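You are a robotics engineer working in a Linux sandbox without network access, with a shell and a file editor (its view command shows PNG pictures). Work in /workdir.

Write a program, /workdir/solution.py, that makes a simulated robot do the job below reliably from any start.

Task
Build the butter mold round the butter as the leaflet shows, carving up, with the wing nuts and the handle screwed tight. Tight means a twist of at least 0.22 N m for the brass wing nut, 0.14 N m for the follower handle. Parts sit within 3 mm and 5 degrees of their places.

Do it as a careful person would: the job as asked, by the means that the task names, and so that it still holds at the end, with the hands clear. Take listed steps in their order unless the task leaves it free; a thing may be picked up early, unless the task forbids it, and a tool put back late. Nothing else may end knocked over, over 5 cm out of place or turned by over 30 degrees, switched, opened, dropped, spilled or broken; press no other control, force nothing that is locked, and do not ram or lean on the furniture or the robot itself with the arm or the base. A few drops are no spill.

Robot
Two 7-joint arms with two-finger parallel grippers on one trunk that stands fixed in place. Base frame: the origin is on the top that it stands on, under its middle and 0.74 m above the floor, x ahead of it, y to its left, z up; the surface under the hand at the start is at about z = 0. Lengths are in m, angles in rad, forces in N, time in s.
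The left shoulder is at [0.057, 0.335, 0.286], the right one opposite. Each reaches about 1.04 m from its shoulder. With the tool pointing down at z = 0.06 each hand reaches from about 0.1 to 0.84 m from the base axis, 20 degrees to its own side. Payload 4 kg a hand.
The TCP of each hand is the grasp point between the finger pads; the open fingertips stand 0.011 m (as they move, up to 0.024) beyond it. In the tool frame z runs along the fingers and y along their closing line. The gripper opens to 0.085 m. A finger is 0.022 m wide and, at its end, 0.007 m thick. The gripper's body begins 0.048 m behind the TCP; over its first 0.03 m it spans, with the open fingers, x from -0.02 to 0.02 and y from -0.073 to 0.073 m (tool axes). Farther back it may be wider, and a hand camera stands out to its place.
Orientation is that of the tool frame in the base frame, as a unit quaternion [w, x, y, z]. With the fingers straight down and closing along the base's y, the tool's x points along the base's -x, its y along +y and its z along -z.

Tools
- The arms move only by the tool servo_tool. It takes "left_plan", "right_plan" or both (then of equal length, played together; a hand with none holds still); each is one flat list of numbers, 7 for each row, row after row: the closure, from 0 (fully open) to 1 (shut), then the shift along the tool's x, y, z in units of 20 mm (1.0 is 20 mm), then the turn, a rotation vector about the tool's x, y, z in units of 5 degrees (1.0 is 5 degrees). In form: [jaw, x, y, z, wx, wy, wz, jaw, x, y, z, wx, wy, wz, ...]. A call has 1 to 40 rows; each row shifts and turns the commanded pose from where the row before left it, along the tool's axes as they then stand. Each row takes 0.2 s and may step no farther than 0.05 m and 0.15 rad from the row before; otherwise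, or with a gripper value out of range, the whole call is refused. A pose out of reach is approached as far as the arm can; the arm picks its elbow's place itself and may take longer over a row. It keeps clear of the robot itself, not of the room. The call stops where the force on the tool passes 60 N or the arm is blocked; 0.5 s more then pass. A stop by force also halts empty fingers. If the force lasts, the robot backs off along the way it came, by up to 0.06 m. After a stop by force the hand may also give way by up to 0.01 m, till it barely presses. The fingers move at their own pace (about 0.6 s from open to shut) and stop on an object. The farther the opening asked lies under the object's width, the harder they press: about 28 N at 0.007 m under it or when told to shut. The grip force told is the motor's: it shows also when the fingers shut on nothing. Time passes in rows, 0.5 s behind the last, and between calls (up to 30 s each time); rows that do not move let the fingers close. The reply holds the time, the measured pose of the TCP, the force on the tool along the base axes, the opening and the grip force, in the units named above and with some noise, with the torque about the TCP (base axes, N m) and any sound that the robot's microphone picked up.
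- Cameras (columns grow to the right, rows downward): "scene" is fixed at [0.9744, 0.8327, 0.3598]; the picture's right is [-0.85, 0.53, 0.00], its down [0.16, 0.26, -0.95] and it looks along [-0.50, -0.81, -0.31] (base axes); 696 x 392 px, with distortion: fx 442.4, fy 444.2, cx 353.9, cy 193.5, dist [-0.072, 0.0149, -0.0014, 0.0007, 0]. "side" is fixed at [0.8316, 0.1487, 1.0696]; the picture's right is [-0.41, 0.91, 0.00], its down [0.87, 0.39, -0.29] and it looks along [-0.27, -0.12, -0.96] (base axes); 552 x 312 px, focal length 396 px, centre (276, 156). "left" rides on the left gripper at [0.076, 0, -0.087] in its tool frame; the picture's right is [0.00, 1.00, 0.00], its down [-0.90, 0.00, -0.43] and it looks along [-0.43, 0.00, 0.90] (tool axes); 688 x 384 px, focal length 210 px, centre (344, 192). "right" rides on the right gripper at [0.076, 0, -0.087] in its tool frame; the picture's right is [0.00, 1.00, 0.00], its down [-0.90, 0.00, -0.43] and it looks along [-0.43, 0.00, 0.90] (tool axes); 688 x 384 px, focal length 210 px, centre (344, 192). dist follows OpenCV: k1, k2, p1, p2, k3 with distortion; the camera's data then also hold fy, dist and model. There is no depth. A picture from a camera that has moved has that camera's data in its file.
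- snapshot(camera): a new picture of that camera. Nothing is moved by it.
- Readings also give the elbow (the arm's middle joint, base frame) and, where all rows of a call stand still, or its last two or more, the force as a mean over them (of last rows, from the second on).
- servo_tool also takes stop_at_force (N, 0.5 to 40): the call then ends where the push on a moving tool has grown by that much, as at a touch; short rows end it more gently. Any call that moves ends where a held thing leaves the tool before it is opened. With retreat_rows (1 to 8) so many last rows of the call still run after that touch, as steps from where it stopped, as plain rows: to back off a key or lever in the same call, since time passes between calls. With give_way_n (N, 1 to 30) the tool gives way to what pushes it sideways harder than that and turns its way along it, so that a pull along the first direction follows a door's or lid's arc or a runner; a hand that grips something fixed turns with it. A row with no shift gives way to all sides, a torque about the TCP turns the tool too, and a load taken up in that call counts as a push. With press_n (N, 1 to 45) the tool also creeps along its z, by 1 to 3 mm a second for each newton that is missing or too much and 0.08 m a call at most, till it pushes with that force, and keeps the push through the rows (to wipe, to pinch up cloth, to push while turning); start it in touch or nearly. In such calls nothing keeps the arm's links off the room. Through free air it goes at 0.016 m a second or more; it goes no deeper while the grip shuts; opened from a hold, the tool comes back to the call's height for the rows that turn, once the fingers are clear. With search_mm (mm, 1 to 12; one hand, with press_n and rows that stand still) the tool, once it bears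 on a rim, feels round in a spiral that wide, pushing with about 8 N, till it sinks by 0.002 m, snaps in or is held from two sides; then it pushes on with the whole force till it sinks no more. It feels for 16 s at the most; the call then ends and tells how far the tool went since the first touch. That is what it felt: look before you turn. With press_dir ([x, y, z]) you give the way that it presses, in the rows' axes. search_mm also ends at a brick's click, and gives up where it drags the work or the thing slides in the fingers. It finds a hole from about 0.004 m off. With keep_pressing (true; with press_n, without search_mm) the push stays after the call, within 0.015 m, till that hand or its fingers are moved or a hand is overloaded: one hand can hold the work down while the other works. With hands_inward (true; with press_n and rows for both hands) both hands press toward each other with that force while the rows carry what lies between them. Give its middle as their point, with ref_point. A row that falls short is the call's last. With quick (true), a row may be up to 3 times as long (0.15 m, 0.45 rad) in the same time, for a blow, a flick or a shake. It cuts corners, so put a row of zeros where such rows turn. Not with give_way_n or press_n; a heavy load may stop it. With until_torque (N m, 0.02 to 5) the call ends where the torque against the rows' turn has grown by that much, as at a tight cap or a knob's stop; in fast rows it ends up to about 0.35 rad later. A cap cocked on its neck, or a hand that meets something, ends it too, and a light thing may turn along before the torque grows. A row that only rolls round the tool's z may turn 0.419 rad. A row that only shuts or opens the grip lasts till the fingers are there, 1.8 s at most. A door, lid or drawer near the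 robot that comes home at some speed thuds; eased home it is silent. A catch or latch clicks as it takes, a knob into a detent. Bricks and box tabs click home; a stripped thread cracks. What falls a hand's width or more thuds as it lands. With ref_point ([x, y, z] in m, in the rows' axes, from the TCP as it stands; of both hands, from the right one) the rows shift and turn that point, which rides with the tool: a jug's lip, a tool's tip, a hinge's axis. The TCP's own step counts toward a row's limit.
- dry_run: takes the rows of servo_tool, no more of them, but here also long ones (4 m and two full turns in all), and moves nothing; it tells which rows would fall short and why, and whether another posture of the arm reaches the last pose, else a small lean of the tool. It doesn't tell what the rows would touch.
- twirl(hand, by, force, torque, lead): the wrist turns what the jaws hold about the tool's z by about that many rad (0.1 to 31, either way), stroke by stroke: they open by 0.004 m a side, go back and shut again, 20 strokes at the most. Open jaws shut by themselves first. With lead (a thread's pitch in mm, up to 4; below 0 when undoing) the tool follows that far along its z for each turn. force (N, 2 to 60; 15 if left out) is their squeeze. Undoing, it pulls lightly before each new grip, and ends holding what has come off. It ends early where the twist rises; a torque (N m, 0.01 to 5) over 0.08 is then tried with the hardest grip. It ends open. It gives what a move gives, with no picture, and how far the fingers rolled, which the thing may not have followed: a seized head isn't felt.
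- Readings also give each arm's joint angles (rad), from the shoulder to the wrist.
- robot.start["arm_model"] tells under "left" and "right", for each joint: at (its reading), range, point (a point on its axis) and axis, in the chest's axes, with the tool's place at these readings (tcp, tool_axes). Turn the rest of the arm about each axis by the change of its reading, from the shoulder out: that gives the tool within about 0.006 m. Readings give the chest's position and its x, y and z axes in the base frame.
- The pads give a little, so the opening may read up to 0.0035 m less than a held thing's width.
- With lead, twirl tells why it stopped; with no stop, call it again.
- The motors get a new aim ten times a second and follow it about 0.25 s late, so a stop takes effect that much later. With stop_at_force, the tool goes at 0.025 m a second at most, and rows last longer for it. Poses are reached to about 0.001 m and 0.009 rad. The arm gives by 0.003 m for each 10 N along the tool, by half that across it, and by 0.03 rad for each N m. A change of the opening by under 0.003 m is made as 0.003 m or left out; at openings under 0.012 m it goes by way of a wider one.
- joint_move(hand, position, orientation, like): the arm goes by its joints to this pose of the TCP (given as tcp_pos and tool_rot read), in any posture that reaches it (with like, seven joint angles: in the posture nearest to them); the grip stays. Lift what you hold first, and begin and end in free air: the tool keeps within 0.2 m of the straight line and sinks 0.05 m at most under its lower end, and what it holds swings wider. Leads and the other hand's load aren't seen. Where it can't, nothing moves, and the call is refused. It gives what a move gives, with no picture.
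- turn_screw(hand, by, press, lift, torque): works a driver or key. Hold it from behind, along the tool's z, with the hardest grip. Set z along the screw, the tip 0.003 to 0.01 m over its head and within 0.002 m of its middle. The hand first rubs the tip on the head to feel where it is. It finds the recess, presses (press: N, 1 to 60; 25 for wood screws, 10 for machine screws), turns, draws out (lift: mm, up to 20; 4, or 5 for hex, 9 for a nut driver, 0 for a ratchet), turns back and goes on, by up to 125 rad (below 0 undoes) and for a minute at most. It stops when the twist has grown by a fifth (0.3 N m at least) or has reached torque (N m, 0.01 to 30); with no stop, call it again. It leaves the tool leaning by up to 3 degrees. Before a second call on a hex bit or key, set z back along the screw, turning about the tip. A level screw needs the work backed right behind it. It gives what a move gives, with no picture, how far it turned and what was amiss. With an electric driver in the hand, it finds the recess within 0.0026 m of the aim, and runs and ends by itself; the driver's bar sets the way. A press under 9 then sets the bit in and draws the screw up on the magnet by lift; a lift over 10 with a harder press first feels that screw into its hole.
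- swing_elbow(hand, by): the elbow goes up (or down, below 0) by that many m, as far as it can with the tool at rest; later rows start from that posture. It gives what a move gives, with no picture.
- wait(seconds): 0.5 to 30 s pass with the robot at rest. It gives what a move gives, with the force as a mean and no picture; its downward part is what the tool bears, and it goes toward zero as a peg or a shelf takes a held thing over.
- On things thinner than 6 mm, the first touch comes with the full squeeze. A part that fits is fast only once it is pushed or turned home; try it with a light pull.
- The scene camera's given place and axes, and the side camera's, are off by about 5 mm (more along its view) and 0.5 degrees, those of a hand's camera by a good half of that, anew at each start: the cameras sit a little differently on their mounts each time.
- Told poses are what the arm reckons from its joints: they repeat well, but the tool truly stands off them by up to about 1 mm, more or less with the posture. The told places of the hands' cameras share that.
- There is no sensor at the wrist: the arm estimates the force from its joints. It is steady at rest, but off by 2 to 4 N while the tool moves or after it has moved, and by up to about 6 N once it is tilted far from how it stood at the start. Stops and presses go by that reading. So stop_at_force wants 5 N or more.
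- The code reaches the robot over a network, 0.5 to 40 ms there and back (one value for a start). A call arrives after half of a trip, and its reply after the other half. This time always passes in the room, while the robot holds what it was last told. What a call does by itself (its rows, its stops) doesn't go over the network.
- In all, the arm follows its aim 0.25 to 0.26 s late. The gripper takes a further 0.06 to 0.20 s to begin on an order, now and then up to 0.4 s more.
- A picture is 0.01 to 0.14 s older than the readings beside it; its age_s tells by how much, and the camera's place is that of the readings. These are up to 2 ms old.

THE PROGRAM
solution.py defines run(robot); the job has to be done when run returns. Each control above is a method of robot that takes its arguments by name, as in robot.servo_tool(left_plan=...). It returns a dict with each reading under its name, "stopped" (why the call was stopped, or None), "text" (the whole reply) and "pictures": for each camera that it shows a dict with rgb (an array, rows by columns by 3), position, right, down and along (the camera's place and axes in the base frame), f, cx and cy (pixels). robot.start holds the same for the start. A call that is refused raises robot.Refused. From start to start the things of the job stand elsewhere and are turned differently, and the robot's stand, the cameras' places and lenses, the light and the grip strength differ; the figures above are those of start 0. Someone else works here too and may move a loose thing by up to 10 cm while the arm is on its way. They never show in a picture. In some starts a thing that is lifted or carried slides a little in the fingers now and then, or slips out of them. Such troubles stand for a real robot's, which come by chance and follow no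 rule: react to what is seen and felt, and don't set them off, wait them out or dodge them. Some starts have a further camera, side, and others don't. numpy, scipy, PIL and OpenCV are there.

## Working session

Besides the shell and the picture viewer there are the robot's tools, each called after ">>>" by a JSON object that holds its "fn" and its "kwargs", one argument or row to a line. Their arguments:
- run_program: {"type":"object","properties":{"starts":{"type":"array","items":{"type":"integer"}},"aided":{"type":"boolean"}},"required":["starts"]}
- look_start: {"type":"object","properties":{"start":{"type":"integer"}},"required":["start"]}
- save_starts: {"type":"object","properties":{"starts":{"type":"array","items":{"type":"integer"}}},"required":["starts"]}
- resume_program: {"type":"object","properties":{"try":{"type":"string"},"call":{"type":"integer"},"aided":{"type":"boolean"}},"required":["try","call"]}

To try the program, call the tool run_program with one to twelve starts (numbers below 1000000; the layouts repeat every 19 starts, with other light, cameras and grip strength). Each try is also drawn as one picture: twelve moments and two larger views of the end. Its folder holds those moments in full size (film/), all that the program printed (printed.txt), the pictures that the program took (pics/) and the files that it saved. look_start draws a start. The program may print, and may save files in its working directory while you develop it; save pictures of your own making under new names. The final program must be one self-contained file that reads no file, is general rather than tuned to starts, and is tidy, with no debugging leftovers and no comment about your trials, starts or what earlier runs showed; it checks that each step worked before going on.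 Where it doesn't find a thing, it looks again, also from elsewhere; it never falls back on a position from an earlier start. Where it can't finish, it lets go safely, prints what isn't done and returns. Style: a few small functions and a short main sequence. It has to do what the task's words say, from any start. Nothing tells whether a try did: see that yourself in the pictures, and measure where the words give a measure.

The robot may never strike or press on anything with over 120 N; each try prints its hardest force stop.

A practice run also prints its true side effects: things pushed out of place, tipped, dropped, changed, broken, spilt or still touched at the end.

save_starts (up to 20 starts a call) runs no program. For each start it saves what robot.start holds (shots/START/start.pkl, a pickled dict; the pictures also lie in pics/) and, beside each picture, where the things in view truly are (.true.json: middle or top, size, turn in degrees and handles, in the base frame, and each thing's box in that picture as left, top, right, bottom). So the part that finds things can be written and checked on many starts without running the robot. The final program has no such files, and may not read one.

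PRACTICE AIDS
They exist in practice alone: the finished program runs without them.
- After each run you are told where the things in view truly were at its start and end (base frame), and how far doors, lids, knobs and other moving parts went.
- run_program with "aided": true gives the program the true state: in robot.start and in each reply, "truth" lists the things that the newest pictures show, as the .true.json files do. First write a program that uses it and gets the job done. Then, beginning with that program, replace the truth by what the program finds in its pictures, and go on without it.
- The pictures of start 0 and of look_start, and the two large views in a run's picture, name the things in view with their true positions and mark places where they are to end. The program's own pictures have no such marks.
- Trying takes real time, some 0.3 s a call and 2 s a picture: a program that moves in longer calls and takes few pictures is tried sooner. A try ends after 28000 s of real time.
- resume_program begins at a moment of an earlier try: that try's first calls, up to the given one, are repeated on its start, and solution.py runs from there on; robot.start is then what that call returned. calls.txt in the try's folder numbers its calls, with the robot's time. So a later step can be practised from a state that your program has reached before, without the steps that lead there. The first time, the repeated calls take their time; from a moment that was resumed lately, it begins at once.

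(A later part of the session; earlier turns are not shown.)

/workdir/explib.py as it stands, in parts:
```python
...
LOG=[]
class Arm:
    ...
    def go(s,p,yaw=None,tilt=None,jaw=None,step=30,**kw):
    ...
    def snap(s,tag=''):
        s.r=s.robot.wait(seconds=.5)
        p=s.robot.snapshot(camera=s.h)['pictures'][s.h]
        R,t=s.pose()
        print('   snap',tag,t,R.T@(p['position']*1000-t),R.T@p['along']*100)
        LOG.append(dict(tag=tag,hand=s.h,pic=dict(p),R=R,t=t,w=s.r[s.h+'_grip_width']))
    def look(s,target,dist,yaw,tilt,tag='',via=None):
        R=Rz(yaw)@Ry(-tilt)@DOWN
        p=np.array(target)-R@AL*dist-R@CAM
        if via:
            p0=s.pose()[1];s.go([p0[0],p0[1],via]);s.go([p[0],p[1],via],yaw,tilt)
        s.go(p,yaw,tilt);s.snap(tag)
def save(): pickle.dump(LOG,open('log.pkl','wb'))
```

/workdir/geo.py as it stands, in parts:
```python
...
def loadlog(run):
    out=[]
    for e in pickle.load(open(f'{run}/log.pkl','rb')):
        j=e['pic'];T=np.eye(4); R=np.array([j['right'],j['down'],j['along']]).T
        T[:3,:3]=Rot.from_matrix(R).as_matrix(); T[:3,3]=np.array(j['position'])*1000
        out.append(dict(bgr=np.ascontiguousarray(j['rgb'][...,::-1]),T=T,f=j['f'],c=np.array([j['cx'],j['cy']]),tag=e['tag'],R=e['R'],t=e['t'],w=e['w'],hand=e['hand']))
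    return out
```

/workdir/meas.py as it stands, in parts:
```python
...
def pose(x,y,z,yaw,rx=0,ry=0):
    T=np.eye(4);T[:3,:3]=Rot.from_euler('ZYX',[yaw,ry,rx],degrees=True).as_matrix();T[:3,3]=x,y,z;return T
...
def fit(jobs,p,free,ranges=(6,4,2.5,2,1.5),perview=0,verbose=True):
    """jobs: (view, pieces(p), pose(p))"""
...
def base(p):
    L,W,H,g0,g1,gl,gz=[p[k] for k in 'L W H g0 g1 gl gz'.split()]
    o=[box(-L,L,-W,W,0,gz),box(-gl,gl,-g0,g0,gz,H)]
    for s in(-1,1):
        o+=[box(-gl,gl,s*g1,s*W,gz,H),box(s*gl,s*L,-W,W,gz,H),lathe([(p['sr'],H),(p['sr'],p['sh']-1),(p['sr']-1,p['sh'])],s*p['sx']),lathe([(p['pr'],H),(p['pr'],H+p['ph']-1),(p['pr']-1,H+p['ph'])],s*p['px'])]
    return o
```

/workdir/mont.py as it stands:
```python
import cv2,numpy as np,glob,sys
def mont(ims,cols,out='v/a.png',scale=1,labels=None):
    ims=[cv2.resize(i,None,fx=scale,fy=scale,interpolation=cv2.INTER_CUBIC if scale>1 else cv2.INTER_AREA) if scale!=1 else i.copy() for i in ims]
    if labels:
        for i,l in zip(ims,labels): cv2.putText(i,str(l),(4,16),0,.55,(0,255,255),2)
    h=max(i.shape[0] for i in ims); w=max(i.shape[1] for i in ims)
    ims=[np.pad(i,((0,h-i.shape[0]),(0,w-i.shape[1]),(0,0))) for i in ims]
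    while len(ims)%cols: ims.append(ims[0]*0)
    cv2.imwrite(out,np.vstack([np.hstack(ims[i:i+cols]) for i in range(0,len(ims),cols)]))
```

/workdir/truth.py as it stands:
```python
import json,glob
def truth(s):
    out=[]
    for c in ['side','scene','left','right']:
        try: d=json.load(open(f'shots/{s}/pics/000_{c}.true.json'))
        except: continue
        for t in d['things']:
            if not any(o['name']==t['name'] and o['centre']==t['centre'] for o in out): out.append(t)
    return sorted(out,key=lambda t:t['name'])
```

```bash
cd /workdir; python3 - <<'E'
from meas import *
V=loadlog('runs/006_start0')
p=dict(L=105,W=56,H=28,g0=28.7,g1=41.3,gl=92.5,gz=15,sr=2.63,sh=122.7,sx=82.85,pr=2.9,ph=7,px=44.9,x=466,y=-10.4,z=2.3,yaw=-110.8,cx=.56,cy=-1.6,cz=-3.3,crx=-.03,cry=-.14,crz=.2,cf=0,ck=0)
pf=lambda q:pose(q['x'],q['y'],q['z'],q['yaw'])
R0=V[0]['R']
np.set_printoptions(precision=2,floatmode='fixed',sign=' ')
for v in V:
    q=fit([(v,base,pf)],p,'x y z yaw'.split(),(3,1.5),verbose=False)
    dR=v['T'][:3,:3]@V[0]['T'][:3,:3].T
    tc=v['T'][:3,3]+dR@(V[0]['t']-V[0]['T'][:3,3])
    print('tool',R0.T@(v['t']-V[0]['t']),'tcp by cam',R0.T@(tc-V[0]['t']),'rot',np.degrees(Rot.from_matrix(v['R']@R0.T).as_rotvec()),np.degrees(Rot.from_matrix(dR).as_rotvec()),'base',np.array([q['x']-466,q['y']+10,q['z'],q['yaw']+111]))
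E
```

```text
tool [ 0.00  0.00  0.00] tcp by cam [ 0.00  0.00 -0.00] rot [ 0.00  0.00  0.00] [ 0.00  0.00  0.00] base [-0.34 -0.66  2.40  0.17]
tool [-0.02 -0.00  0.10] tcp by cam [-0.10  0.05 -0.02] rot [ 0.00  0.00  0.00] [-0.01  0.01 -0.00] base [-0.44 -0.64  2.47  0.18]
tool [-0.02 -0.00  0.10] tcp by cam [-0.12  0.05  0.08] rot [ 0.00  0.00  0.00] [-0.01  0.01 -0.00] base [-0.44 -0.65  2.38  0.18]
tool [-0.02 -0.00  0.10] tcp by cam [-0.15 -0.05  0.07] rot [ 0.00  0.00  0.00] [-0.00  0.01  0.00] base [-0.42 -0.57  2.39  0.18]
tool [ 0.88  0.18  0.36] tcp by cam [ 1.19 -0.26  0.33] rot [ 0.00  0.00  0.00] [-0.01 -0.02 -0.02] base [ 0.11 -0.29  2.39  0.13]
tool [ 0.88  0.18  0.36] tcp by cam [ 1.18 -0.26  0.33] rot [ 0.00  0.00  0.00] [-0.00 -0.02 -0.01] base [ 0.11 -0.32  2.40  0.14]
tool [ 0.86  0.09  0.25] tcp by cam [ 1.18 -0.26  0.33] rot [ 0.00  0.00  0.00] [-0.00 -0.02 -0.01] base [ 0.10 -0.32  2.37  0.14]
tool [ 0.89  0.18  0.26] tcp by cam [ 1.19 -0.27  0.33] rot [ 0.00  0.00  0.00] [-0.00 -0.02 -0.01] base [ 0.11 -0.31  2.38  0.14]
tool [ 0.86  0.09  0.25] tcp by cam [ 1.19 -0.27  0.33] rot [ 0.00  0.00  0.00] [-0.00 -0.02 -0.01] base [ 0.11 -0.32  2.37  0.13]
tool [ 0.86  0.09  0.25] tcp by cam [ 1.19 -0.26  0.33] rot [ 0.00  0.00  0.00] [-0.01 -0.02 -0.01] base [ 0.11 -0.32  2.38  0.13]
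tool [ 1.86  0.23  0.43] tcp by cam [ 2.05  0.05  0.49] rot [ 0.00  0.00  0.00] [-0.01 -0.02 -0.02] base [ 0.02 -0.43  2.44  0.16]
tool [ 1.86  0.23  0.43] tcp by cam [ 2.05  0.05  0.49] rot [ 0.00  0.00  0.00] [-0.01 -0.03 -0.02] base [ 0.02 -0.43  2.42  0.16]
tool [ 1.86  0.23  0.43] tcp by cam [ 2.05  0.04  0.49] rot [ 0.00  0.00  0.00] [-0.01 -0.02 -0.02] base [ 0.03 -0.44  2.42  0.16]
tool [ 1.86  0.23  0.43] tcp by cam [ 2.05  0.04  0.49] rot [ 0.00  0.00  0.00] [-0.01 -0.02 -0.02] base [ 0.03 -0.41  2.43  0.16]
tool [ 1.86  0.23  0.43] tcp by cam [ 2.05  0.05  0.49] rot [ 0.00  0.00  0.00] [-0.01 -0.03 -0.02] base [ 0.03 -0.42  2.43  0.15]
tool [ 1.86  0.23  0.43] tcp by cam [ 2.05  0.04  0.49] rot [ 0.00  0.00  0.00] [-0.01 -0.02 -0.02] base [ 0.03 -0.41  2.43  0.15]
tool [ 1.86  0.23  0.43] tcp by cam [ 2.05  0.05  0.49] rot [ 0.00  0.00  0.00] [-0.01 -0.03 -0.02] base [ 0.03 -0.41  2.43  0.15]
tool [ 1.86  0.23  0.43] tcp by cam [ 2.05  0.05  0.49] rot [ 0.00  0.00  0.00] [-0.01 -0.02 -0.02] base [ 0.02 -0.43  2.44  0.15]
tool [ 1.86  0.23  0.43] tcp by cam [ 2.05  0.05  0.49] rot [ 0.00  0.00  0.00] [-0.01 -0.02 -0.02] base [ 0.03 -0.42  2.43  0.15]
tool [ 1.86  0.23  0.43] tcp by cam [ 2.05  0.05  0.49] rot [ 0.00  0.00  0.00] [-0.01 -0.03 -0.02] base [ 0.03 -0.43  2.43  0.16]
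tool [ 1.86  0.23  0.43] tcp by cam [ 2.05  0.04  0.49] rot [ 0.00  0.00  0.00] [-0.01 -0.02 -0.02] base [ 0.02 -0.42  2.41  0.15]
tool [ 1.86  0.23  0.43] tcp by cam [ 2.05  0.05  0.49] rot [ 0.00  0.00  0.00] [-0.01 -0.03 -0.02] base [ 0.03 -0.43  2.41  0.15]
tool [ 1.86  0.23  0.43] tcp by cam [ 2.05  0.04  0.49] rot [ 0.00  0.00  0.00] [-0.01 -0.02 -0.02] base [ 0.02 -0.41  2.42  0.15]
tool [ 1.86  0.23  0.43] tcp by cam [ 2.05  0.05  0.49] rot [ 0.00  0.00  0.00] [-0.01 -0.03 -0.02] base [ 0.03 -0.43  2.42  0.16]
tool [ 1.86  0.23  0.43] tcp by cam [ 2.05  0.05  0.49] rot [ 0.00  0.00  0.00] [-0.01 -0.03 -0.02] base [ 0.03 -0.43  2.43  0.16]
```

```bash
cd /workdir; python3 - <<'E'
from meas import *
p0=dict(L=105,W=56,H=28,g0=28.7,g1=41.3,gl=92.5,gz=15,sr=2.63,sh=122.7,sx=82.85,pr=2.9,ph=7,px=44.9,x=466,y=-10.4,z=2.3,yaw=-110.8,cx=.56,cy=-1.6,cz=-3.3,crx=-.03,cry=-.14,crz=.2,cf=0,ck=0)
pf=lambda q:pose(q['x'],q['y'],q['z'],q['yaw'])
for mode in range(3):
    V=loadlog('runs/004_start0')[:12]+loadlog('runs/006_start0')[0:12:5]
    off=np.mean([v['T'][:3,:3].T@(v['T'][:3,3]-v['t']) for v in V],0)
    Rm=Rot.from_matrix([v['R'].T@v['T'][:3,:3] for v in V]).mean().as_matrix()
    for v in V:
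        if mode==2: v['T'][:3,:3]=v['R']@Rm
        if mode: v['T'][:3,3]=v['t']+v['T'][:3,:3]@off
    print(mode,off,Rm)
    q=fit([(v,base,pf) for v in V],p0,'x y z yaw cx cy cz crx cry crz'.split(),(3,1.5),perview=1.5)
    print(np.array([q[k] for k in q if '_' in k]).reshape(-1,3).std(0))
E
```

```text
0 [   0.057  -31.49  -111.726] [[ 0.001 -0.903 -0.43 ]
 [ 1.     0.     0.001]
 [-0.001 -0.43   0.903]]
n 10120 med 0.128 x=466.01 y=-10.45 z=2.42 yaw=-110.86 cx=0.74 cy=-1.85 cz=-3.28 crx=-0.09 cry=-0.19 crz=0.22
[[-0.19  0.01 -0.21  0.22  0.18  0.06  0.12  0.06 -0.25 -0.01 -0.21 -0.06 -0.3   0.14  0.05]
 [-0.29  0.13 -0.21  0.04 -0.26 -0.01 -0.08  0.49  0.17 -0.06  0.08  0.04 -0.2   0.14  0.03]
 [ 0.08  0.17  0.2   0.52  0.17  0.05 -0.01  0.01 -0.28 -0.48 -0.24 -0.15 -0.05 -0.05 -0.02]]
[0.163 0.192 0.226]
1 [   0.057  -31.49  -111.726] [[ 0.001 -0.903 -0.43 ]
 [ 1.     0.     0.001]
 [-0.001 -0.43   0.903]]
n 10123 med 0.128 x=465.88 y=-10.18 z=1.74 yaw=-110.85 cx=0.61 cy=-2.04 cz=-2.67 crx=-0.09 cry=-0.18 crz=0.21
[[ 0.04 -0.01 -0.25  0.05 -0.02  0.11  0.02 -0.04 -0.34 -0.02  0.16 -0.05 -0.02 -0.01  0.09]
 [-0.22  0.16 -0.19 -0.03  0.12 -0.02 -0.15  0.08  0.11  0.1  -0.05 -0.07 -0.04 -0.01  0.09]
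 [ 0.29  0.04  0.11  0.19  0.22  0.08  0.28  0.05 -0.11 -0.29 -0.19 -0.3  -0.13 -0.21 -0.07]]
[0.122 0.113 0.193]
2 [   0.057  -31.49  -111.726] [[ 0.001 -0.903 -0.43 ]
 [ 1.     0.     0.001]
 [-0.001 -0.43   0.903]]
n 10134 med 0.13 x=465.98 y=-9.96 z=1.69 yaw=-110.87 cx=0.57 cy=-2.09 cz=-2.55 crx=-0.09 cry=-0.19 crz=0.23
[[-0.02 -0.03 -0.11  0.03 -0.03  0.16  0.01 -0.   -0.27  0.08  0.23 -0.13 -0.   -0.02  0.08]
 [-0.23  0.51 -0.1  -0.08  0.13  0.08 -0.04  0.22  0.11  0.16 -0.1  -0.   -0.14 -0.1   0.03]
 [ 0.21 -0.11  0.07 -0.    0.14 -0.02  0.22  0.21 -0.02  0.04  0.   -0.39 -0.18 -0.28 -0.14]]
[0.115 0.178 0.173]
```

```bash
cd /workdir; mkdir -p src
cat > src/a_geometry.py <<'E'
"""Builds the butter mold round the butter, in the order that its leaflet shows.

Lengths are in mm and angles in degrees; a pose is a 4 x 4 matrix in the robot's base frame.
Parts are found by fitting their edges to the pictures of the hand cameras.
"""
import itertools

import cv2
import numpy as np
from scipy.spatial import ConvexHull
from scipy.spatial.transform import Rotation


class Trouble(Exception):
    """A step did not work."""


# ---------------------------------------------------------------- poses

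def frame(x=0., y=0., z=0., yaw=0., pitch=0., roll=0.):
    pose = np.eye(4)
    pose[:3, :3] = Rotation.from_euler("ZYX", [yaw, pitch, roll], degrees=True).as_matrix()
    pose[:3, 3] = x, y, z
    return pose


def from_twist(twist):
    """The pose for a shift and a rotation vector."""
    pose = frame(*twist[:3])
    pose[:3, :3] = Rotation.from_rotvec(twist[3:], degrees=True).as_matrix()
    return pose


def to_twist(pose):
    return np.r_[pose[:3, 3], Rotation.from_matrix(pose[:3, :3]).as_rotvec(degrees=True)]


def apply(pose, points):
    return np.asarray(points, float) @ pose[:3, :3].T + pose[:3, 3]


def heading(vector):
    return np.degrees(np.arctan2(vector[1], vector[0]))


def wrap(angle, period=360):
    return (angle + period / 2) % period - period / 2


def unit(vectors):
    return vectors / np.maximum(np.linalg.norm(vectors, axis=-1, keepdims=True), 1e-9)


def apart(a, b):
    """The level distance between two poses."""
    return np.linalg.norm(a[:2, 3] - b[:2, 3])


inv = np.linalg.inv


# ---------------------------------------------------------------- shapes

def box(x0, x1, y0, y1, z0, z1):
    return np.array(list(itertools.product((x0, x1), (y0, y1), (z0, z1))), float)


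def turned(profile, x=0.):
    """A piece turned on a lathe, from (radius, height) pairs."""
    angles = np.radians(np.arange(0, 360, 15))
    return np.array([(x + r * np.cos(a), r * np.sin(a), z) for r, z in profile for a in angles])


def mirrored(piece, axis=0):
    return [piece, piece * (1 - 2 * np.eye(3)[axis])]


class Shape:
    """A union of convex pieces, with sample points along its edges."""

    def __init__(self, pieces, holes=(), spacing=2.5):
        hulls = [ConvexHull(piece) for piece in pieces]
        self.pieces = pieces
        self.solids = [np.unique(hull.equations.round(5), axis=0) for hull in hulls]
        edges = []
        for hull, own in zip(hulls, self.solids):
            samples = np.array(list(self.edge_samples(hull, spacing)))
            for solid in self.solids:
                if solid is not own:
                    samples = samples[depth_outside(solid, samples[:, 0]) > .02]
            edges.append(samples)
        for (x, z, radius), a in itertools.product(holes, np.radians(np.arange(0, 360, 24))):
            out = np.array([np.cos(a), np.sin(a), 0])
            edges.append([[radius * out + (x, 0, z), (-out[1], out[0], 0), (0, 0, 1), -out]])
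        self.points, self.tangents, self.face_a, self.face_b = np.concatenate(edges).transpose(1, 0, 2)
        self.points = self.points - EDGE_ROUNDING * unit(self.face_a + self.face_b)
        self.low, self.high = np.vstack(pieces).min(0), np.vstack(pieces).max(0)

    @staticmethod
    def edge_samples(hull, spacing):
        """Yields a point, the tangent and the normals of the two faces that meet there."""
        normals = hull.equations[:, :3]
        for i, corner in np.ndindex(hull.neighbors.shape):
            j = hull.neighbors[i, corner]
            if j > i and normals[i] @ normals[j] < .9999:
                a, b = hull.points[np.delete(hull.simplices[i], corner)]
                count = max(1, int(np.linalg.norm(b - a) / spacing))
                for t in (np.arange(count) + .5) / count:
                    yield a + t * (b - a), unit(b - a), normals[i], normals[j]

    def distance(self, points):
        """How far points lie outside (at least), or inside when below zero."""
        return np.min([depth_outside(solid, points) for solid in self.solids], axis=0)

    def hides(self, eye, points):
        hidden = np.zeros(len(points), bool)
        for solid in self.solids:
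            slope = (points - eye) @ solid[:, :3].T
            cut = -(solid[:, :3] @ eye + solid[:, 3] + .35) / np.where(slope == 0, 1e-9, slope)
            hidden |= np.where(slope < 0, cut, 0).max(1) < np.where(slope >= 0, cut, 1).min(1, initial=1)
        return hidden


def depth_outside(solid, points):
    return (points @ solid[:, :3].T + solid[:, 3]).max(1)


def tray(rim):
    return Shape([box(-146, 146, -136, 136, 0, 4), *mirrored(box(146, 150, -132, 132, 0, rim)),
                  *mirrored(box(-142, 142, 136, 140, 0, rim), 1)], spacing=6)


EDGE_ROUNDING = .25
STUD_X, STUD_TOP, WALL_TOP = 83, 124, 100
WING = [(5.5, 9.5), (7, 3), (10.5, 3.5), (18, 12), (18, 17), (16, 19.6), (13, 20), (11, 18.5)]

# Each part has its origin in the middle of its underside, its length along x and its top toward z.
SHAPES = {
    "base": Shape([box(-105, 105, -56, 56, 0, 16), box(-92.5, 92.5, -28.7, 28.7, 16, 30),
                   *mirrored(box(-92.5, 92.5, 41.3, 56, 16, 30), 1), *mirrored(box(92.5, 105, -56, 56, 16, 30)),
                   *mirrored(turned([(2.8, 30), (3, 123), (2, STUD_TOP)], STUD_X)),
                   *mirrored(turned([(3.1, 30), (3.1, 36), (2.1, 37)], 45))]),
    "plate": Shape([box(-59.5, 59.5, -28, 28, 0, 12)], holes=[(-45, 12, 3.6), (45, 12, 3.6)]),
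    "butter": Shape([box(-54.8, 54.8, -25.6, 25.6, .3, 51.6)]),
    "side board": Shape([box(-92, 92, -6, 1, 0, 84), box(-60.2, 60.2, 1, 6, 0, 84),
                         *mirrored(box(73.2, 92, 1, 6, 0, 84))]),
    "end board": Shape([box(-32.3, 32.3, -6, 6, 0, 70)]),
    "yoke": Shape([box(-56, 56, -9, 9, 16, 32), *mirrored(box(42, 56, -9, 9, 0, 16))], holes=[(0, 32, 3.9)]),
    "wing nut": Shape([turned([(8, 0), (8, 9.5)]),
                       *mirrored(np.array([(x, y, z) for x, z in WING for y in (-2.1, 2.1)]))],
                      holes=[(0, 9.5, 3)], spacing=1.5),
    "follower": Shape([box(-59.5, 59.5, -28, 28, 0, 16), turned([(3.5, 16), (3.5, 25), (2.5, 26)])]),
    "handle": Shape([turned([(13, 0), (13, 12), (10, 21)]),
                     turned([(10, 21), (16, 30), (16, 47), (9, 52), (3, 53)])]),
    "tray": tray(18),
}
E
cat > build.py <<'E'
import glob,sys
parts=sorted(glob.glob('src/[a-z]_*.py'))
s='\n\n'.join(open(p).read().rstrip()+'\n' for p in parts)
open('core.py','w').write(s)
for extra in sys.argv[1:]:
    if extra!='final': s+='\n\n'+open(extra).read()
open('solution.py','w').write(s)
print(len(s.splitlines()),'lines')
E
cat explib.py > solution.py; cat >> solution.py <<'E'
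def run(robot):
    L=Arm(robot,'left');R=Arm(robot,'right')
    b=[t for t in robot.start['truth'] if t['name']=='mold base'][0]
    B=[b['centre'][0]*1000,b['centre'][1]*1000,30]
    for A,s in((L,1),(R,-1)):
        for x,y in [(500,170),(650,170),(650,400),(500,400)]:
            A.go([x,s*y,210],0,-10);A.snap('survey')
    for A,s in((L,1),(R,-1)):
        for i,t in enumerate([-20,12,-20,12]):
            A.look(B,255,s*(15+90*i),t,'cal')
        A.go([480,s*400,230],s*180,0)
    LOG.append(robot.start['truth'])
    save()
E
sed -i 's/^        print(s.h,.go.*$/        pass/; s/^        print(.   snap.*$/        pass/' solution.py
```

```text
(no output)
```

>>> {"fn": "run_program", "kwargs": {
  "starts": [1,2,3,4,5,6,7,8,9,10],
  "aided": true
}}

```text
start 1: the program ran to its end; ended at 71 s after 50 calls; force stops 0; side effects: none; picture: runs/007_start1/film.png
truly, at the start (base frame, m): mold base middle [0.49, -0.017, 0.062], turned 179.0 degrees; carved plate middle [0.385, 0.175, 0.018], turned 90.0 degrees; butter block middle [0.568, -0.346, 0.03], turned 90.0 degrees; side board middle [0.368, -0.348, 0.046], turned 90.0 degrees; end board middle [0.483, -0.407, 0.039], turned 90.0 degrees; yoke middle [0.425, 0.282, 0.02], turned 90.0 degrees; side board middle [0.423, -0.347, 0.046], turned 90.0 degrees; end board middle [0.483, -0.287, 0.039], turned 90.0 degrees; yoke middle [0.442, 0.367, 0.018], turned -161.0 degrees; follower board middle [0.48, 0.175, 0.025], turned 90.0 degrees; brass wing nut middle [0.58, 0.145, 0.014], turned 90.0 degrees; brass wing nut middle [0.548, 0.235, 0.012], turned 144.0 degrees; follower handle middle [0.604, 0.394, 0.015], turned 19.0 degrees; enamel tray middle [0.485, 0.23, 0.008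], turned 90.0 degrees; butter mold leaflet middle [0.194, -0.041, 0.133], turned 91.0 degrees; enamel tray middle [0.478, -0.347, 0.01], turned 90.0 degrees
truly, at the end (base frame, m): mold base middle [0.49, -0.017, 0.062], turned 179.0 degrees; carved plate middle [0.385, 0.175, 0.018], turned 90.0 degrees; butter block middle [0.568, -0.346, 0.03], turned 90.0 degrees; side board middle [0.368, -0.348, 0.046], turned 90.0 degrees; end board middle [0.483, -0.407, 0.039], turned 90.0 degrees; yoke middle [0.425, 0.282, 0.02], turned 90.0 degrees; side board middle [0.423, -0.347, 0.046], turned 90.0 degrees; end board middle [0.483, -0.287, 0.039], turned 90.0 degrees; yoke middle [0.442, 0.367, 0.018], turned -161.0 degrees; follower board middle [0.48, 0.175, 0.025], turned 90.0 degrees; brass wing nut middle [0.58, 0.145, 0.014], turned 90.0 degrees; brass wing nut middle [0.548, 0.235, 0.012], turned 144.0 degrees; follower handle middle [0.604, 0.394, 0.015], turned 19.0 degrees; enamel tray middle [0.478, -0.347, 0.01], turned 90.0 degrees; enamel tray middle [0.485, 0.23, 0.008], turned 90.0 degrees; yellow t-shirt middle [0.163, -0.536, 0.034], its own corners (two of the hem, then the upper outer ends) [[0.163, -0.467, 0.002], [0.163, -0.524, 0.001], [0.07, -0.565, 0.001], [0.245, -0.477, 0.005]], the middle of its top edge [0.158, -0.627, 0.002], 21% lying open

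start 2: the program ran to its end; ended at 71 s after 50 calls; force stops 0; side effects: none; picture: runs/007_start2/film.png
truly, at the start (base frame, m): mold base middle [0.428, -0.068, 0.062], turned 25.0 degrees; carved plate middle [0.385, 0.175, 0.018], turned 90.0 degrees; butter block middle [0.586, -0.36, 0.03], turned 86.0 degrees; side board middle [0.386, -0.346, 0.046], turned 86.0 degrees; end board middle [0.497, -0.414, 0.039], turned 86.0 degrees; yoke middle [0.407, 0.322, 0.02], turned -65.0 degrees; side board middle [0.441, -0.35, 0.046], turned 86.0 degrees; end board middle [0.505, -0.294, 0.039], turned 86.0 degrees; yoke middle [0.534, 0.391, 0.018], turned 41.0 degrees; follower board middle [0.48, 0.175, 0.025], turned 90.0 degrees; brass wing nut middle [0.58, 0.145, 0.014], turned 90.0 degrees; brass wing nut middle [0.542, 0.261, 0.012], turned 77.0 degrees; follower handle middle [0.4, 0.446, 0.015], turned -36.0 degrees; butter mold leaflet middle [0.193, -0.062, 0.133], turned 89.0 degrees; enamel tray middle [0.496, -0.354, 0.01], turned 86.0 degrees; enamel tray middle [0.485, 0.23, 0.008], turned 90.0 degrees
truly, at the end (base frame, m): mold base middle [0.428, -0.068, 0.062], turned 25.0 degrees; carved plate middle [0.385, 0.175, 0.018], turned 90.0 degrees; butter block middle [0.586, -0.36, 0.03], turned 86.0 degrees; side board middle [0.386, -0.346, 0.046], turned 86.0 degrees; end board middle [0.497, -0.414, 0.039], turned 86.0 degrees; yoke middle [0.407, 0.322, 0.02], turned -65.0 degrees; side board middle [0.441, -0.35, 0.046], turned 86.0 degrees; end board middle [0.505, -0.294, 0.039], turned 86.0 degrees; yoke middle [0.534, 0.391, 0.018], turned 41.0 degrees; follower board middle [0.48, 0.175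, 0.025], turned 90.0 degrees; brass wing nut middle [0.58, 0.145, 0.014], turned 90.0 degrees; brass wing nut middle [0.542, 0.261, 0.012], turned 77.0 degrees; follower handle middle [0.4, 0.446, 0.015], turned -36.0 degrees; enamel tray middle [0.496, -0.354, 0.01], turned 86.0 degrees; enamel tray middle [0.485, 0.23, 0.008], turned 90.0 degrees; yellow t-shirt middle [0.163, -0.537, 0.034], its own corners (two of the hem, then the upper outer ends) [[0.163, -0.467, 0.002], [0.163, -0.524, 0.001], [0.069, -0.565, 0.001], [0.245, -0.477, 0.005]], the middle of its top edge [0.158, -0.628, 0.002], 21% lying open

start 3: the program ran to its end; ended at 69 s after 50 calls; force stops 0; side effects: none; picture: runs/007_start3/film.png
truly, at the start (base frame, m): mold base middle [0.479, 0.004, 0.062], turned 155.0 degrees; carved plate middle [0.435, 0.225, 0.018], turned 90.0 degrees; butter block middle [0.636, -0.334, 0.03], turned -167.0 degrees; side board middle [0.437, -0.304, 0.046], turned 96.0 degrees; end board middle [0.557, -0.353, 0.039], turned 96.0 degrees; yoke middle [0.475, 0.332, 0.02], turned 90.0 degrees; side board middle [0.491, -0.299, 0.046], turned 96.0 degrees; end board middle [0.545, -0.233, 0.039], turned 96.0 degrees; yoke middle [0.445, 0.449, 0.018], turned -174.0 degrees; follower board middle [0.53, 0.225, 0.025], turned 90.0 degrees; brass wing nut middle [0.63, 0.195, 0.014], turned 90.0 degrees; brass wing nut middle [0.629, 0.346, 0.012], turned -17.0 degrees; follower handle middle [0.533, 0.454, 0.015], turned 111.0 degrees; enamel tray middle [0.546, -0.293, 0.01], turned 96.0 degrees; enamel tray middle [0.535, 0.28, 0.008], turned 90.0 degrees; butter mold leaflet middle [0.232, -0.045, 0.133], turned 94.0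 degrees
truly, at the end (base frame, m): mold base middle [0.479, 0.004, 0.062], turned 155.0 degrees; carved plate middle [0.435, 0.225, 0.018], turned 90.0 degrees; butter block middle [0.636, -0.334, 0.03], turned -167.0 degrees; side board middle [0.437, -0.304, 0.046], turned 96.0 degrees; end board middle [0.557, -0.353, 0.039], turned 96.0 degrees; yoke middle [0.475, 0.332, 0.02], turned 90.0 degrees; side board middle [0.491, -0.299, 0.046], turned 96.0 degrees; end board middle [0.545, -0.233, 0.039], turned 96.0 degrees; yoke middle [0.445, 0.449, 0.018], turned -174.0 degrees; follower board middle [0.53, 0.225, 0.025], turned 90.0 degrees; brass wing nut middle [0.63, 0.195, 0.014], turned 90.0 degrees; brass wing nut middle [0.629, 0.346, 0.012], turned -17.0 degrees; follower handle middle [0.533, 0.454, 0.015], turned 111.0 degrees; enamel tray middle [0.546, -0.293, 0.01], turned 96.0 degrees; enamel tray middle [0.535, 0.28, 0.008], turned 90.0 degrees; yellow t-shirt middle [0.213, -0.487, 0.034], its own corners (two of the hem, then the upper outer ends) [[0.213, -0.417, 0.002], [0.213, -0.474, 0.001], [0.119, -0.515, 0.001], [0.295, -0.427, 0.005]], the middle of its top edge [0.208, -0.578, 0.002], 21% lying open

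start 4: the program ran to its end; ended at 73 s after 50 calls; force stops 0; side effects: none; picture: runs/007_start4/film.png
truly, at the start (base frame, m): mold base middle [0.429, -0.049, 0.062], turned -28.0 degrees; carved plate middle [0.385, 0.175, 0.018], turned 90.0 degrees; butter block middle [0.541, -0.404, 0.03], turned -95.0 degrees; side board middle [0.368, -0.359, 0.046], turned 94.0 degrees; end board middle [0.487, -0.412, 0.039], turned 94.0 degrees; yoke middle [0.407, 0.27, 0.02], turned -106.0 degrees; side board middle [0.423, -0.356, 0.046], turned 94.0 degrees; end board middle [0.479, -0.293, 0.039], turned 94.0 degrees; yoke middle [0.424, 0.365, 0.018], turned -15.0 degrees; follower board middle [0.48, 0.175, 0.025], turned 90.0 degrees; brass wing nut middle [0.58, 0.145, 0.014], turned 90.0 degrees; brass wing nut middle [0.548, 0.259, 0.011], turned -23.0 degrees; follower handle middle [0.512, 0.338, 0.019], turned -47.0 degrees; enamel tray middle [0.478, -0.353, 0.01], turned 94.0 degrees; enamel tray middle [0.485, 0.23, 0.008], turned 90.0 degrees; butter mold leaflet middle [0.181, -0.041, 0.133], turned 89.0 degrees
truly, at the end (base frame, m): mold base middle [0.429, -0.049, 0.062], turned -28.0 degrees; carved plate middle [0.385, 0.175, 0.018], turned 90.0 degrees; butter block middle [0.541, -0.404, 0.03], turned -95.0 degrees; side board middle [0.368, -0.359, 0.046], turned 94.0 degrees; end board middle [0.487, -0.412, 0.039], turned 94.0 degrees; yoke middle [0.407, 0.27, 0.02], turned -106.0 degrees; side board middle [0.423, -0.356, 0.046], turned 94.0 degrees; end board middle [0.479, -0.293, 0.039], turned 94.0 degrees; yoke middle [0.424, 0.365, 0.018], turned -15.0 degrees; follower board middle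 [0.48, 0.175, 0.025], turned 90.0 degrees; brass wing nut middle [0.58, 0.145, 0.014], turned 90.0 degrees; brass wing nut middle [0.548, 0.259, 0.011], turned -23.0 degrees; follower handle middle [0.512, 0.338, 0.019], turned -47.0 degrees; enamel tray middle [0.478, -0.353, 0.01], turned 94.0 degrees; enamel tray middle [0.485, 0.23, 0.008], turned 90.0 degrees; wringer crank middle [0.505, -0.377, -0.164], turned 90.0 degrees

start 5: the program ran to its end; ended at 71 s after 50 calls; force stops 0; side effects: none; picture: runs/007_start5/film.png
truly, at the start (base frame, m): mold base middle [0.467, -0.061, 0.062], turned 79.0 degrees; carved plate middle [0.435, 0.175, 0.018], turned 90.0 degrees; butter block middle [0.625, -0.35, 0.03], turned 90.0 degrees; side board middle [0.425, -0.35, 0.046], turned 90.0 degrees; end board middle [0.54, -0.41, 0.039], turned 90.0 degrees; yoke middle [0.48, 0.343, 0.018], turned -152.0 degrees; side board middle [0.48, -0.35, 0.046], turned 90.0 degrees; end board middle [0.54, -0.29, 0.039], turned 90.0 degrees; yoke middle [0.573, 0.391, 0.018], turned -165.0 degrees; follower board middle [0.53, 0.175, 0.025], turned 90.0 degrees; brass wing nut middle [0.63, 0.145, 0.014], turned 90.0 degrees; brass wing nut middle [0.63, 0.215, 0.014], turned 90.0 degrees; follower handle middle [0.599, 0.271, 0.019], turned 100.0 degrees; butter mold leaflet middle [0.246, -0.047, 0.133], turned 86.0 degrees; enamel tray middle [0.535, -0.35, 0.01], turned 90.0 degrees; enamel tray middle [0.535, 0.23, 0.008], turned 90.0 degrees
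truly, at the end (base frame, m): mold base middle [0.467, -0.061, 0.062], turned 79.0 degrees; carved plate middle [0.435, 0.175, 0.018], turned 90.0 degrees; butter block middle [0.625, -0.35, 0.03], turned 90.0 degrees; side board middle [0.425, -0.35, 0.046], turned 90.0 degrees; end board middle [0.54, -0.41, 0.039], turned 90.0 degrees; yoke middle [0.48, 0.343, 0.018], turned -152.0 degrees; side board middle [0.48, -0.35, 0.046], turned 90.0 degrees; end board middle [0.54, -0.29, 0.039], turned 90.0 degrees; yoke middle [0.573, 0.391, 0.018], turned -165.0 degrees; follower board middle [0.53, 0.175, 0.025], turned 90.0 degrees; brass wing nut middle [0.63, 0.145, 0.014], turned 90.0 degrees; brass wing nut middle [0.63, 0.215, 0.014], turned 90.0 degrees; follower handle middle [0.599, 0.271, 0.019], turned 100.0 degrees; enamel tray middle [0.535, -0.35, 0.01], turned 90.0 degrees; enamel tray middle [0.535, 0.23, 0.008], turned 90.0 degrees; yellow t-shirt middle [0.213, -0.537, 0.034], its own corners (two of the hem, then the upper outer ends) [[0.213, -0.467, 0.002], [0.213, -0.524, 0.001], [0.119, -0.565, 0.001], [0.295, -0.477, 0.005]], the middle of its top edge [0.208, -0.628, 0.002], 21% lying open

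start 6: the program ran to its end; ended at 71 s after 50 calls; force stops 0; side effects: none; picture: runs/007_start6/film.png
truly, at the start (base frame, m): mold base middle [0.491, -0.012, 0.062], turned 44.0 degrees; carved plate middle [0.45, 0.215, 0.018], turned 92.0 degrees; butter block middle [0.638, -0.26, 0.03], turned -76.0 degrees; side board middle [0.433, -0.296, 0.046], turned 89.0 degrees; end board middle [0.547, -0.357, 0.039], turned 89.0 degrees; yoke middle [0.486, 0.323, 0.02], turned 92.0 degrees; side board middle [0.488, -0.296, 0.046], turned 89.0 degrees; end board middle [0.548, -0.237, 0.039], turned 89.0 degrees; yoke middle [0.478, 0.448, 0.016], turned 99.0 degrees; follower board middle [0.545, 0.218, 0.025], turned 92.0 degrees; brass wing nut middle [0.646, 0.191, 0.014], turned 92.0 degrees; brass wing nut middle [0.597, 0.247, 0.012], turned 78.0 degrees; follower handle middle [0.639, 0.389, 0.019], turned 165.0 degrees; enamel tray middle [0.543, -0.297, 0.01], turned 89.0 degrees; enamel tray middle [0.548, 0.273, 0.008], turned 92.0 degrees; butter mold leaflet middle [0.23, 0.006, 0.133], turned 99.0 degrees
truly, at the end (base frame, m): mold base middle [0.491, -0.012, 0.062], turned 44.0 degrees; carved plate middle [0.45, 0.215, 0.018], turned 92.0 degrees; butter block middle [0.638, -0.26, 0.03], turned -76.0 degrees; side board middle [0.433, -0.296, 0.046], turned 89.0 degrees; end board middle [0.547, -0.357, 0.039], turned 89.0 degrees; yoke middle [0.486, 0.323, 0.02], turned 92.0 degrees; side board middle [0.488, -0.296, 0.046], turned 89.0 degrees; end board middle [0.548, -0.237, 0.039], turned 89.0 degrees; yoke middle [0.478, 0.448, 0.016], turned 99.0 degrees; follower board middle [0.545, 0.218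, 0.025], turned 92.0 degrees; brass wing nut middle [0.646, 0.191, 0.014], turned 92.0 degrees; brass wing nut middle [0.597, 0.247, 0.012], turned 78.0 degrees; follower handle middle [0.639, 0.389, 0.019], turned 165.0 degrees; enamel tray middle [0.543, -0.297, 0.01], turned 89.0 degrees; enamel tray middle [0.548, 0.273, 0.008], turned 92.0 degrees; yellow t-shirt middle [0.213, -0.487, 0.034], its own corners (two of the hem, then the upper outer ends) [[0.213, -0.417, 0.002], [0.213, -0.474, 0.001], [0.119, -0.515, 0.001], [0.295, -0.427, 0.005]], the middle of its top edge [0.208, -0.578, 0.002], 21% lying open

start 7: the program crashed; ended at 56 s after 44 calls; force stops 0; side effects: none; picture: runs/007_start7/film.png
truly, at the start (base frame, m): mold base middle [0.484, -0.059, 0.062], turned -99.0 degrees; carved plate middle [0.458, 0.172, 0.018], turned 94.0 degrees; butter block middle [0.593, -0.412, 0.03], turned -91.0 degrees; side board middle [0.425, -0.35, 0.046], turned 90.0 degrees; end board middle [0.54, -0.41, 0.039], turned 90.0 degrees; yoke middle [0.49, 0.282, 0.02], turned 94.0 degrees; side board middle [0.48, -0.35, 0.046], turned 90.0 degrees; end board middle [0.54, -0.29, 0.039], turned 90.0 degrees; yoke middle [0.563, 0.377, 0.018], turned 113.0 degrees; follower board middle [0.552, 0.179, 0.025], turned 94.0 degrees; brass wing nut middle [0.654, 0.156, 0.014], turned 94.0 degrees; brass wing nut middle [0.644, 0.249, 0.012], turned 142.0 degrees; follower handle middle [0.638, 0.201, 0.019], turned -82.0 degrees; enamel tray middle [0.554, 0.234, 0.008], turned 94.0 degrees; butter mold leaflet middle [0.25, -0.086, 0.133], turned 96.0 degrees; enamel tray middle [0.535, -0.35, 0.01], turned 90.0 degrees
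truly, at the end (base frame, m): mold base middle [0.484, -0.059, 0.062], turned -99.0 degrees; carved plate middle [0.458, 0.172, 0.018], turned 94.0 degrees; butter block middle [0.593, -0.412, 0.03], turned -91.0 degrees; side board middle [0.425, -0.35, 0.046], turned 90.0 degrees; end board middle [0.54, -0.41, 0.039], turned 90.0 degrees; yoke middle [0.49, 0.282, 0.02], turned 94.0 degrees; side board middle [0.48, -0.35, 0.046], turned 90.0 degrees; end board middle [0.54, -0.29, 0.039], turned 90.0 degrees; yoke middle [0.563, 0.377, 0.018], turned 113.0 degrees; follower board middle [0.552, 0.179, 0.025], turned 94.0 degrees; brass wing nut middle [0.654, 0.156, 0.014], turned 94.0 degrees; brass wing nut middle [0.644, 0.249, 0.012], turned 142.0 degrees; follower handle middle [0.638, 0.201, 0.019], turned -82.0 degrees; butter mold leaflet middle [0.25, -0.086, 0.133], turned 96.0 degrees; enamel tray middle [0.554, 0.234, 0.008], turned 94.0 degrees; blue parts tray middle [0.545, 0.02, -0.171], turned 90.0 degrees
Traceback (most recent call last):
  File "solution.py", line 51, in run
    A.look(B,255,s*(15+90*i),t,'cal')
    ~~~~~~^^^^^^^^^^^^^^^^^^^^^^^^^^^
  File "solution.py", line 40, in look
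    s.go(p,yaw,tilt);s.snap(tag)
    ~~~~^^^^^^^^^^^^
  File "solution.py", line 25, in go
    s.r=s.robot.servo_tool(**{s.h+'_plan':[float(x) for r in rows[i:i+40] for x in r]},**kw)
        ~~~~~~~~~~~~~~~~~~^^^^^^^^^^^^^^^^^^^^^^^^^^^^^^^^^^^^^^^^^^^^^^^^^^^^^^^^^^^^^^^^^^
Refused: row 1 steps farther than a row can; nothing moved

start 8: the program ran to its end; ended at 69 s after 50 calls; force stops 0; side effects: none; picture: runs/007_start8/film.png
truly, at the start (base frame, m): mold base middle [0.51, 0.0, 0.062], turned 27.0 degrees; carved plate middle [0.435, 0.225, 0.018], turned 90.0 degrees; butter block middle [0.643, -0.306, 0.03], turned 87.0 degrees; side board middle [0.444, -0.294, 0.046], turned 87.0 degrees; end board middle [0.555, -0.361, 0.039], turned 87.0 degrees; yoke middle [0.475, 0.332, 0.02], turned 90.0 degrees; side board middle [0.499, -0.297, 0.046], turned 87.0 degrees; end board middle [0.562, -0.241, 0.039], turned 87.0 degrees; yoke middle [0.516, 0.449, 0.016], turned -77.0 degrees; follower board middle [0.53, 0.225, 0.025], turned 90.0 degrees; brass wing nut middle [0.63, 0.195, 0.014], turned 90.0 degrees; brass wing nut middle [0.631, 0.418, 0.015], turned -45.0 degrees; follower handle middle [0.594, 0.33, 0.019], turned 48.0 degrees; butter mold leaflet middle [0.245, -0.04, 0.133], turned 88.0 degrees; enamel tray middle [0.535, 0.28, 0.008], turned 90.0 degrees; enamel tray middle [0.554, -0.301, 0.01], turned 87.0 degrees
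truly, at the end (base frame, m): mold base middle [0.51, 0.0, 0.062], turned 27.0 degrees; carved plate middle [0.435, 0.225, 0.018], turned 90.0 degrees; butter block middle [0.643, -0.306, 0.03], turned 87.0 degrees; side board middle [0.444, -0.294, 0.046], turned 87.0 degrees; end board middle [0.555, -0.361, 0.039], turned 87.0 degrees; yoke middle [0.475, 0.332, 0.02], turned 90.0 degrees; side board middle [0.499, -0.297, 0.046], turned 87.0 degrees; end board middle [0.562, -0.241, 0.039], turned 87.0 degrees; yoke middle [0.516, 0.449, 0.016], turned -77.0 degrees; follower board middle [0.53, 0.225, 0.025], turned 90.0 degrees; brass wing nut middle [0.63, 0.195, 0.014], turned 90.0 degrees; brass wing nut middle [0.631, 0.418, 0.015], turned -45.0 degrees; follower handle middle [0.594, 0.33, 0.019], turned 48.0 degrees; enamel tray middle [0.554, -0.301, 0.01], turned 87.0 degrees; enamel tray middle [0.535, 0.28, 0.008], turned 90.0 degrees; yellow t-shirt middle [0.213, -0.486, 0.034], its own corners (two of the hem, then the upper outer ends) [[0.213, -0.417, 0.002], [0.213, -0.474, 0.001], [0.12, -0.515, 0.001], [0.295, -0.427, 0.005]], the middle of its top edge [0.208, -0.577, 0.002], 21% lying open

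start 9: the program ran to its end; ended at 70 s after 50 calls; force stops 0; side effects: none; picture: runs/007_start9/film.png
truly, at the start (base frame, m): mold base middle [0.498, -0.028, 0.062], turned -7.0 degrees; carved plate middle [0.435, 0.225, 0.018], turned 90.0 degrees; butter block middle [0.655, -0.262, 0.03], turned 105.0 degrees; side board middle [0.454, -0.286, 0.046], turned 88.0 degrees; end board middle [0.567, -0.35, 0.039], turned 88.0 degrees; yoke middle [0.632, 0.438, 0.018], turned 25.0 degrees; side board middle [0.509, -0.288, 0.046], turned 88.0 degrees; end board middle [0.57, -0.23, 0.039], turned 88.0 degrees; yoke middle [0.481, 0.365, 0.02], turned -97.0 degrees; follower board middle [0.53, 0.225, 0.025], turned 90.0 degrees; brass wing nut middle [0.63, 0.195, 0.014], turned 90.0 degrees; brass wing nut middle [0.564, 0.435, 0.008], turned 164.0 degrees; follower handle middle [0.594, 0.281, 0.019], turned -61.0 degrees; butter mold leaflet middle [0.23, -0.049, 0.133], turned 90.0 degrees; enamel tray middle [0.535, 0.28, 0.008], turned 90.0 degrees; enamel tray middle [0.564, -0.289, 0.01], turned 88.0 degrees
truly, at the end (base frame, m): mold base middle [0.498, -0.028, 0.062], turned -7.0 degrees; carved plate middle [0.435, 0.225, 0.018], turned 90.0 degrees; butter block middle [0.655, -0.262, 0.03], turned 105.0 degrees; side board middle [0.454, -0.286, 0.046], turned 88.0 degrees; end board middle [0.567, -0.35, 0.039], turned 88.0 degrees; yoke middle [0.632, 0.438, 0.018], turned 25.0 degrees; side board middle [0.509, -0.288, 0.046], turned 88.0 degrees; end board middle [0.57, -0.23, 0.039], turned 88.0 degrees; yoke middle [0.481, 0.365, 0.02], turned -97.0 degrees; follower board middle [0.53, 0.225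, 0.025], turned 90.0 degrees; brass wing nut middle [0.63, 0.195, 0.014], turned 90.0 degrees; brass wing nut middle [0.564, 0.435, 0.008], turned 164.0 degrees; follower handle middle [0.594, 0.281, 0.019], turned -61.0 degrees; enamel tray middle [0.535, 0.28, 0.008], turned 90.0 degrees; enamel tray middle [0.564, -0.289, 0.01], turned 88.0 degrees; yellow t-shirt middle [0.213, -0.486, 0.034], its own corners (two of the hem, then the upper outer ends) [[0.213, -0.417, 0.002], [0.213, -0.474, 0.001], [0.12, -0.515, 0.001], [0.295, -0.427, 0.005]], the middle of its top edge [0.208, -0.577, 0.002], 21% lying open

start 10: the program ran to its end; ended at 71 s after 50 calls; force stops 0; side effects: none; picture: runs/007_start10/film.png
truly, at the start (base frame, m): mold base middle [0.431, -0.039, 0.062], turned -152.0 degrees; carved plate middle [0.392, 0.174, 0.018], turned 90.0 degrees; butter block middle [0.58, -0.377, 0.03], turned -93.0 degrees; side board middle [0.379, -0.344, 0.046], turned 89.0 degrees; end board middle [0.493, -0.406, 0.039], turned 89.0 degrees; yoke middle [0.545, 0.243, 0.02], turned -3.0 degrees; side board middle [0.434, -0.345, 0.046], turned 89.0 degrees; end board middle [0.495, -0.286, 0.039], turned 89.0 degrees; yoke middle [0.513, 0.381, 0.018], turned -179.0 degrees; follower board middle [0.487, 0.174, 0.025], turned 90.0 degrees; brass wing nut middle [0.587, 0.144, 0.014], turned 90.0 degrees; brass wing nut middle [0.441, 0.28, 0.012], turned 153.0 degrees; follower handle middle [0.404, 0.394, 0.015], turned 170.0 degrees; enamel tray middle [0.492, 0.229, 0.008], turned 90.0 degrees; butter mold leaflet middle [0.182, -0.065, 0.133], turned 90.0 degrees; enamel tray middle [0.489, -0.346, 0.01], turned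 89.0 degrees
truly, at the end (base frame, m): mold base middle [0.431, -0.039, 0.062], turned -152.0 degrees; carved plate middle [0.392, 0.174, 0.018], turned 90.0 degrees; butter block middle [0.58, -0.377, 0.03], turned -93.0 degrees; side board middle [0.379, -0.344, 0.046], turned 89.0 degrees; end board middle [0.493, -0.406, 0.039], turned 89.0 degrees; yoke middle [0.545, 0.243, 0.02], turned -3.0 degrees; side board middle [0.434, -0.345, 0.046], turned 89.0 degrees; end board middle [0.495, -0.286, 0.039], turned 89.0 degrees; yoke middle [0.513, 0.381, 0.018], turned -179.0 degrees; follower board middle [0.487, 0.174, 0.025], turned 90.0 degrees; brass wing nut middle [0.587, 0.144, 0.014], turned 90.0 degrees; brass wing nut middle [0.441, 0.28, 0.012], turned 153.0 degrees; follower handle middle [0.404, 0.394, 0.015], turned 170.0 degrees; enamel tray middle [0.489, -0.346, 0.01], turned 89.0 degrees; enamel tray middle [0.492, 0.229, 0.008], turned 90.0 degrees; yellow t-shirt middle [0.163, -0.537, 0.034], its own corners (two of the hem, then the upper outer ends) [[0.163, -0.467, 0.002], [0.163, -0.524, 0.001], [0.069, -0.565, 0.001], [0.245, -0.477, 0.005]], the middle of its top edge [0.158, -0.628, 0.002], 21% lying open
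```

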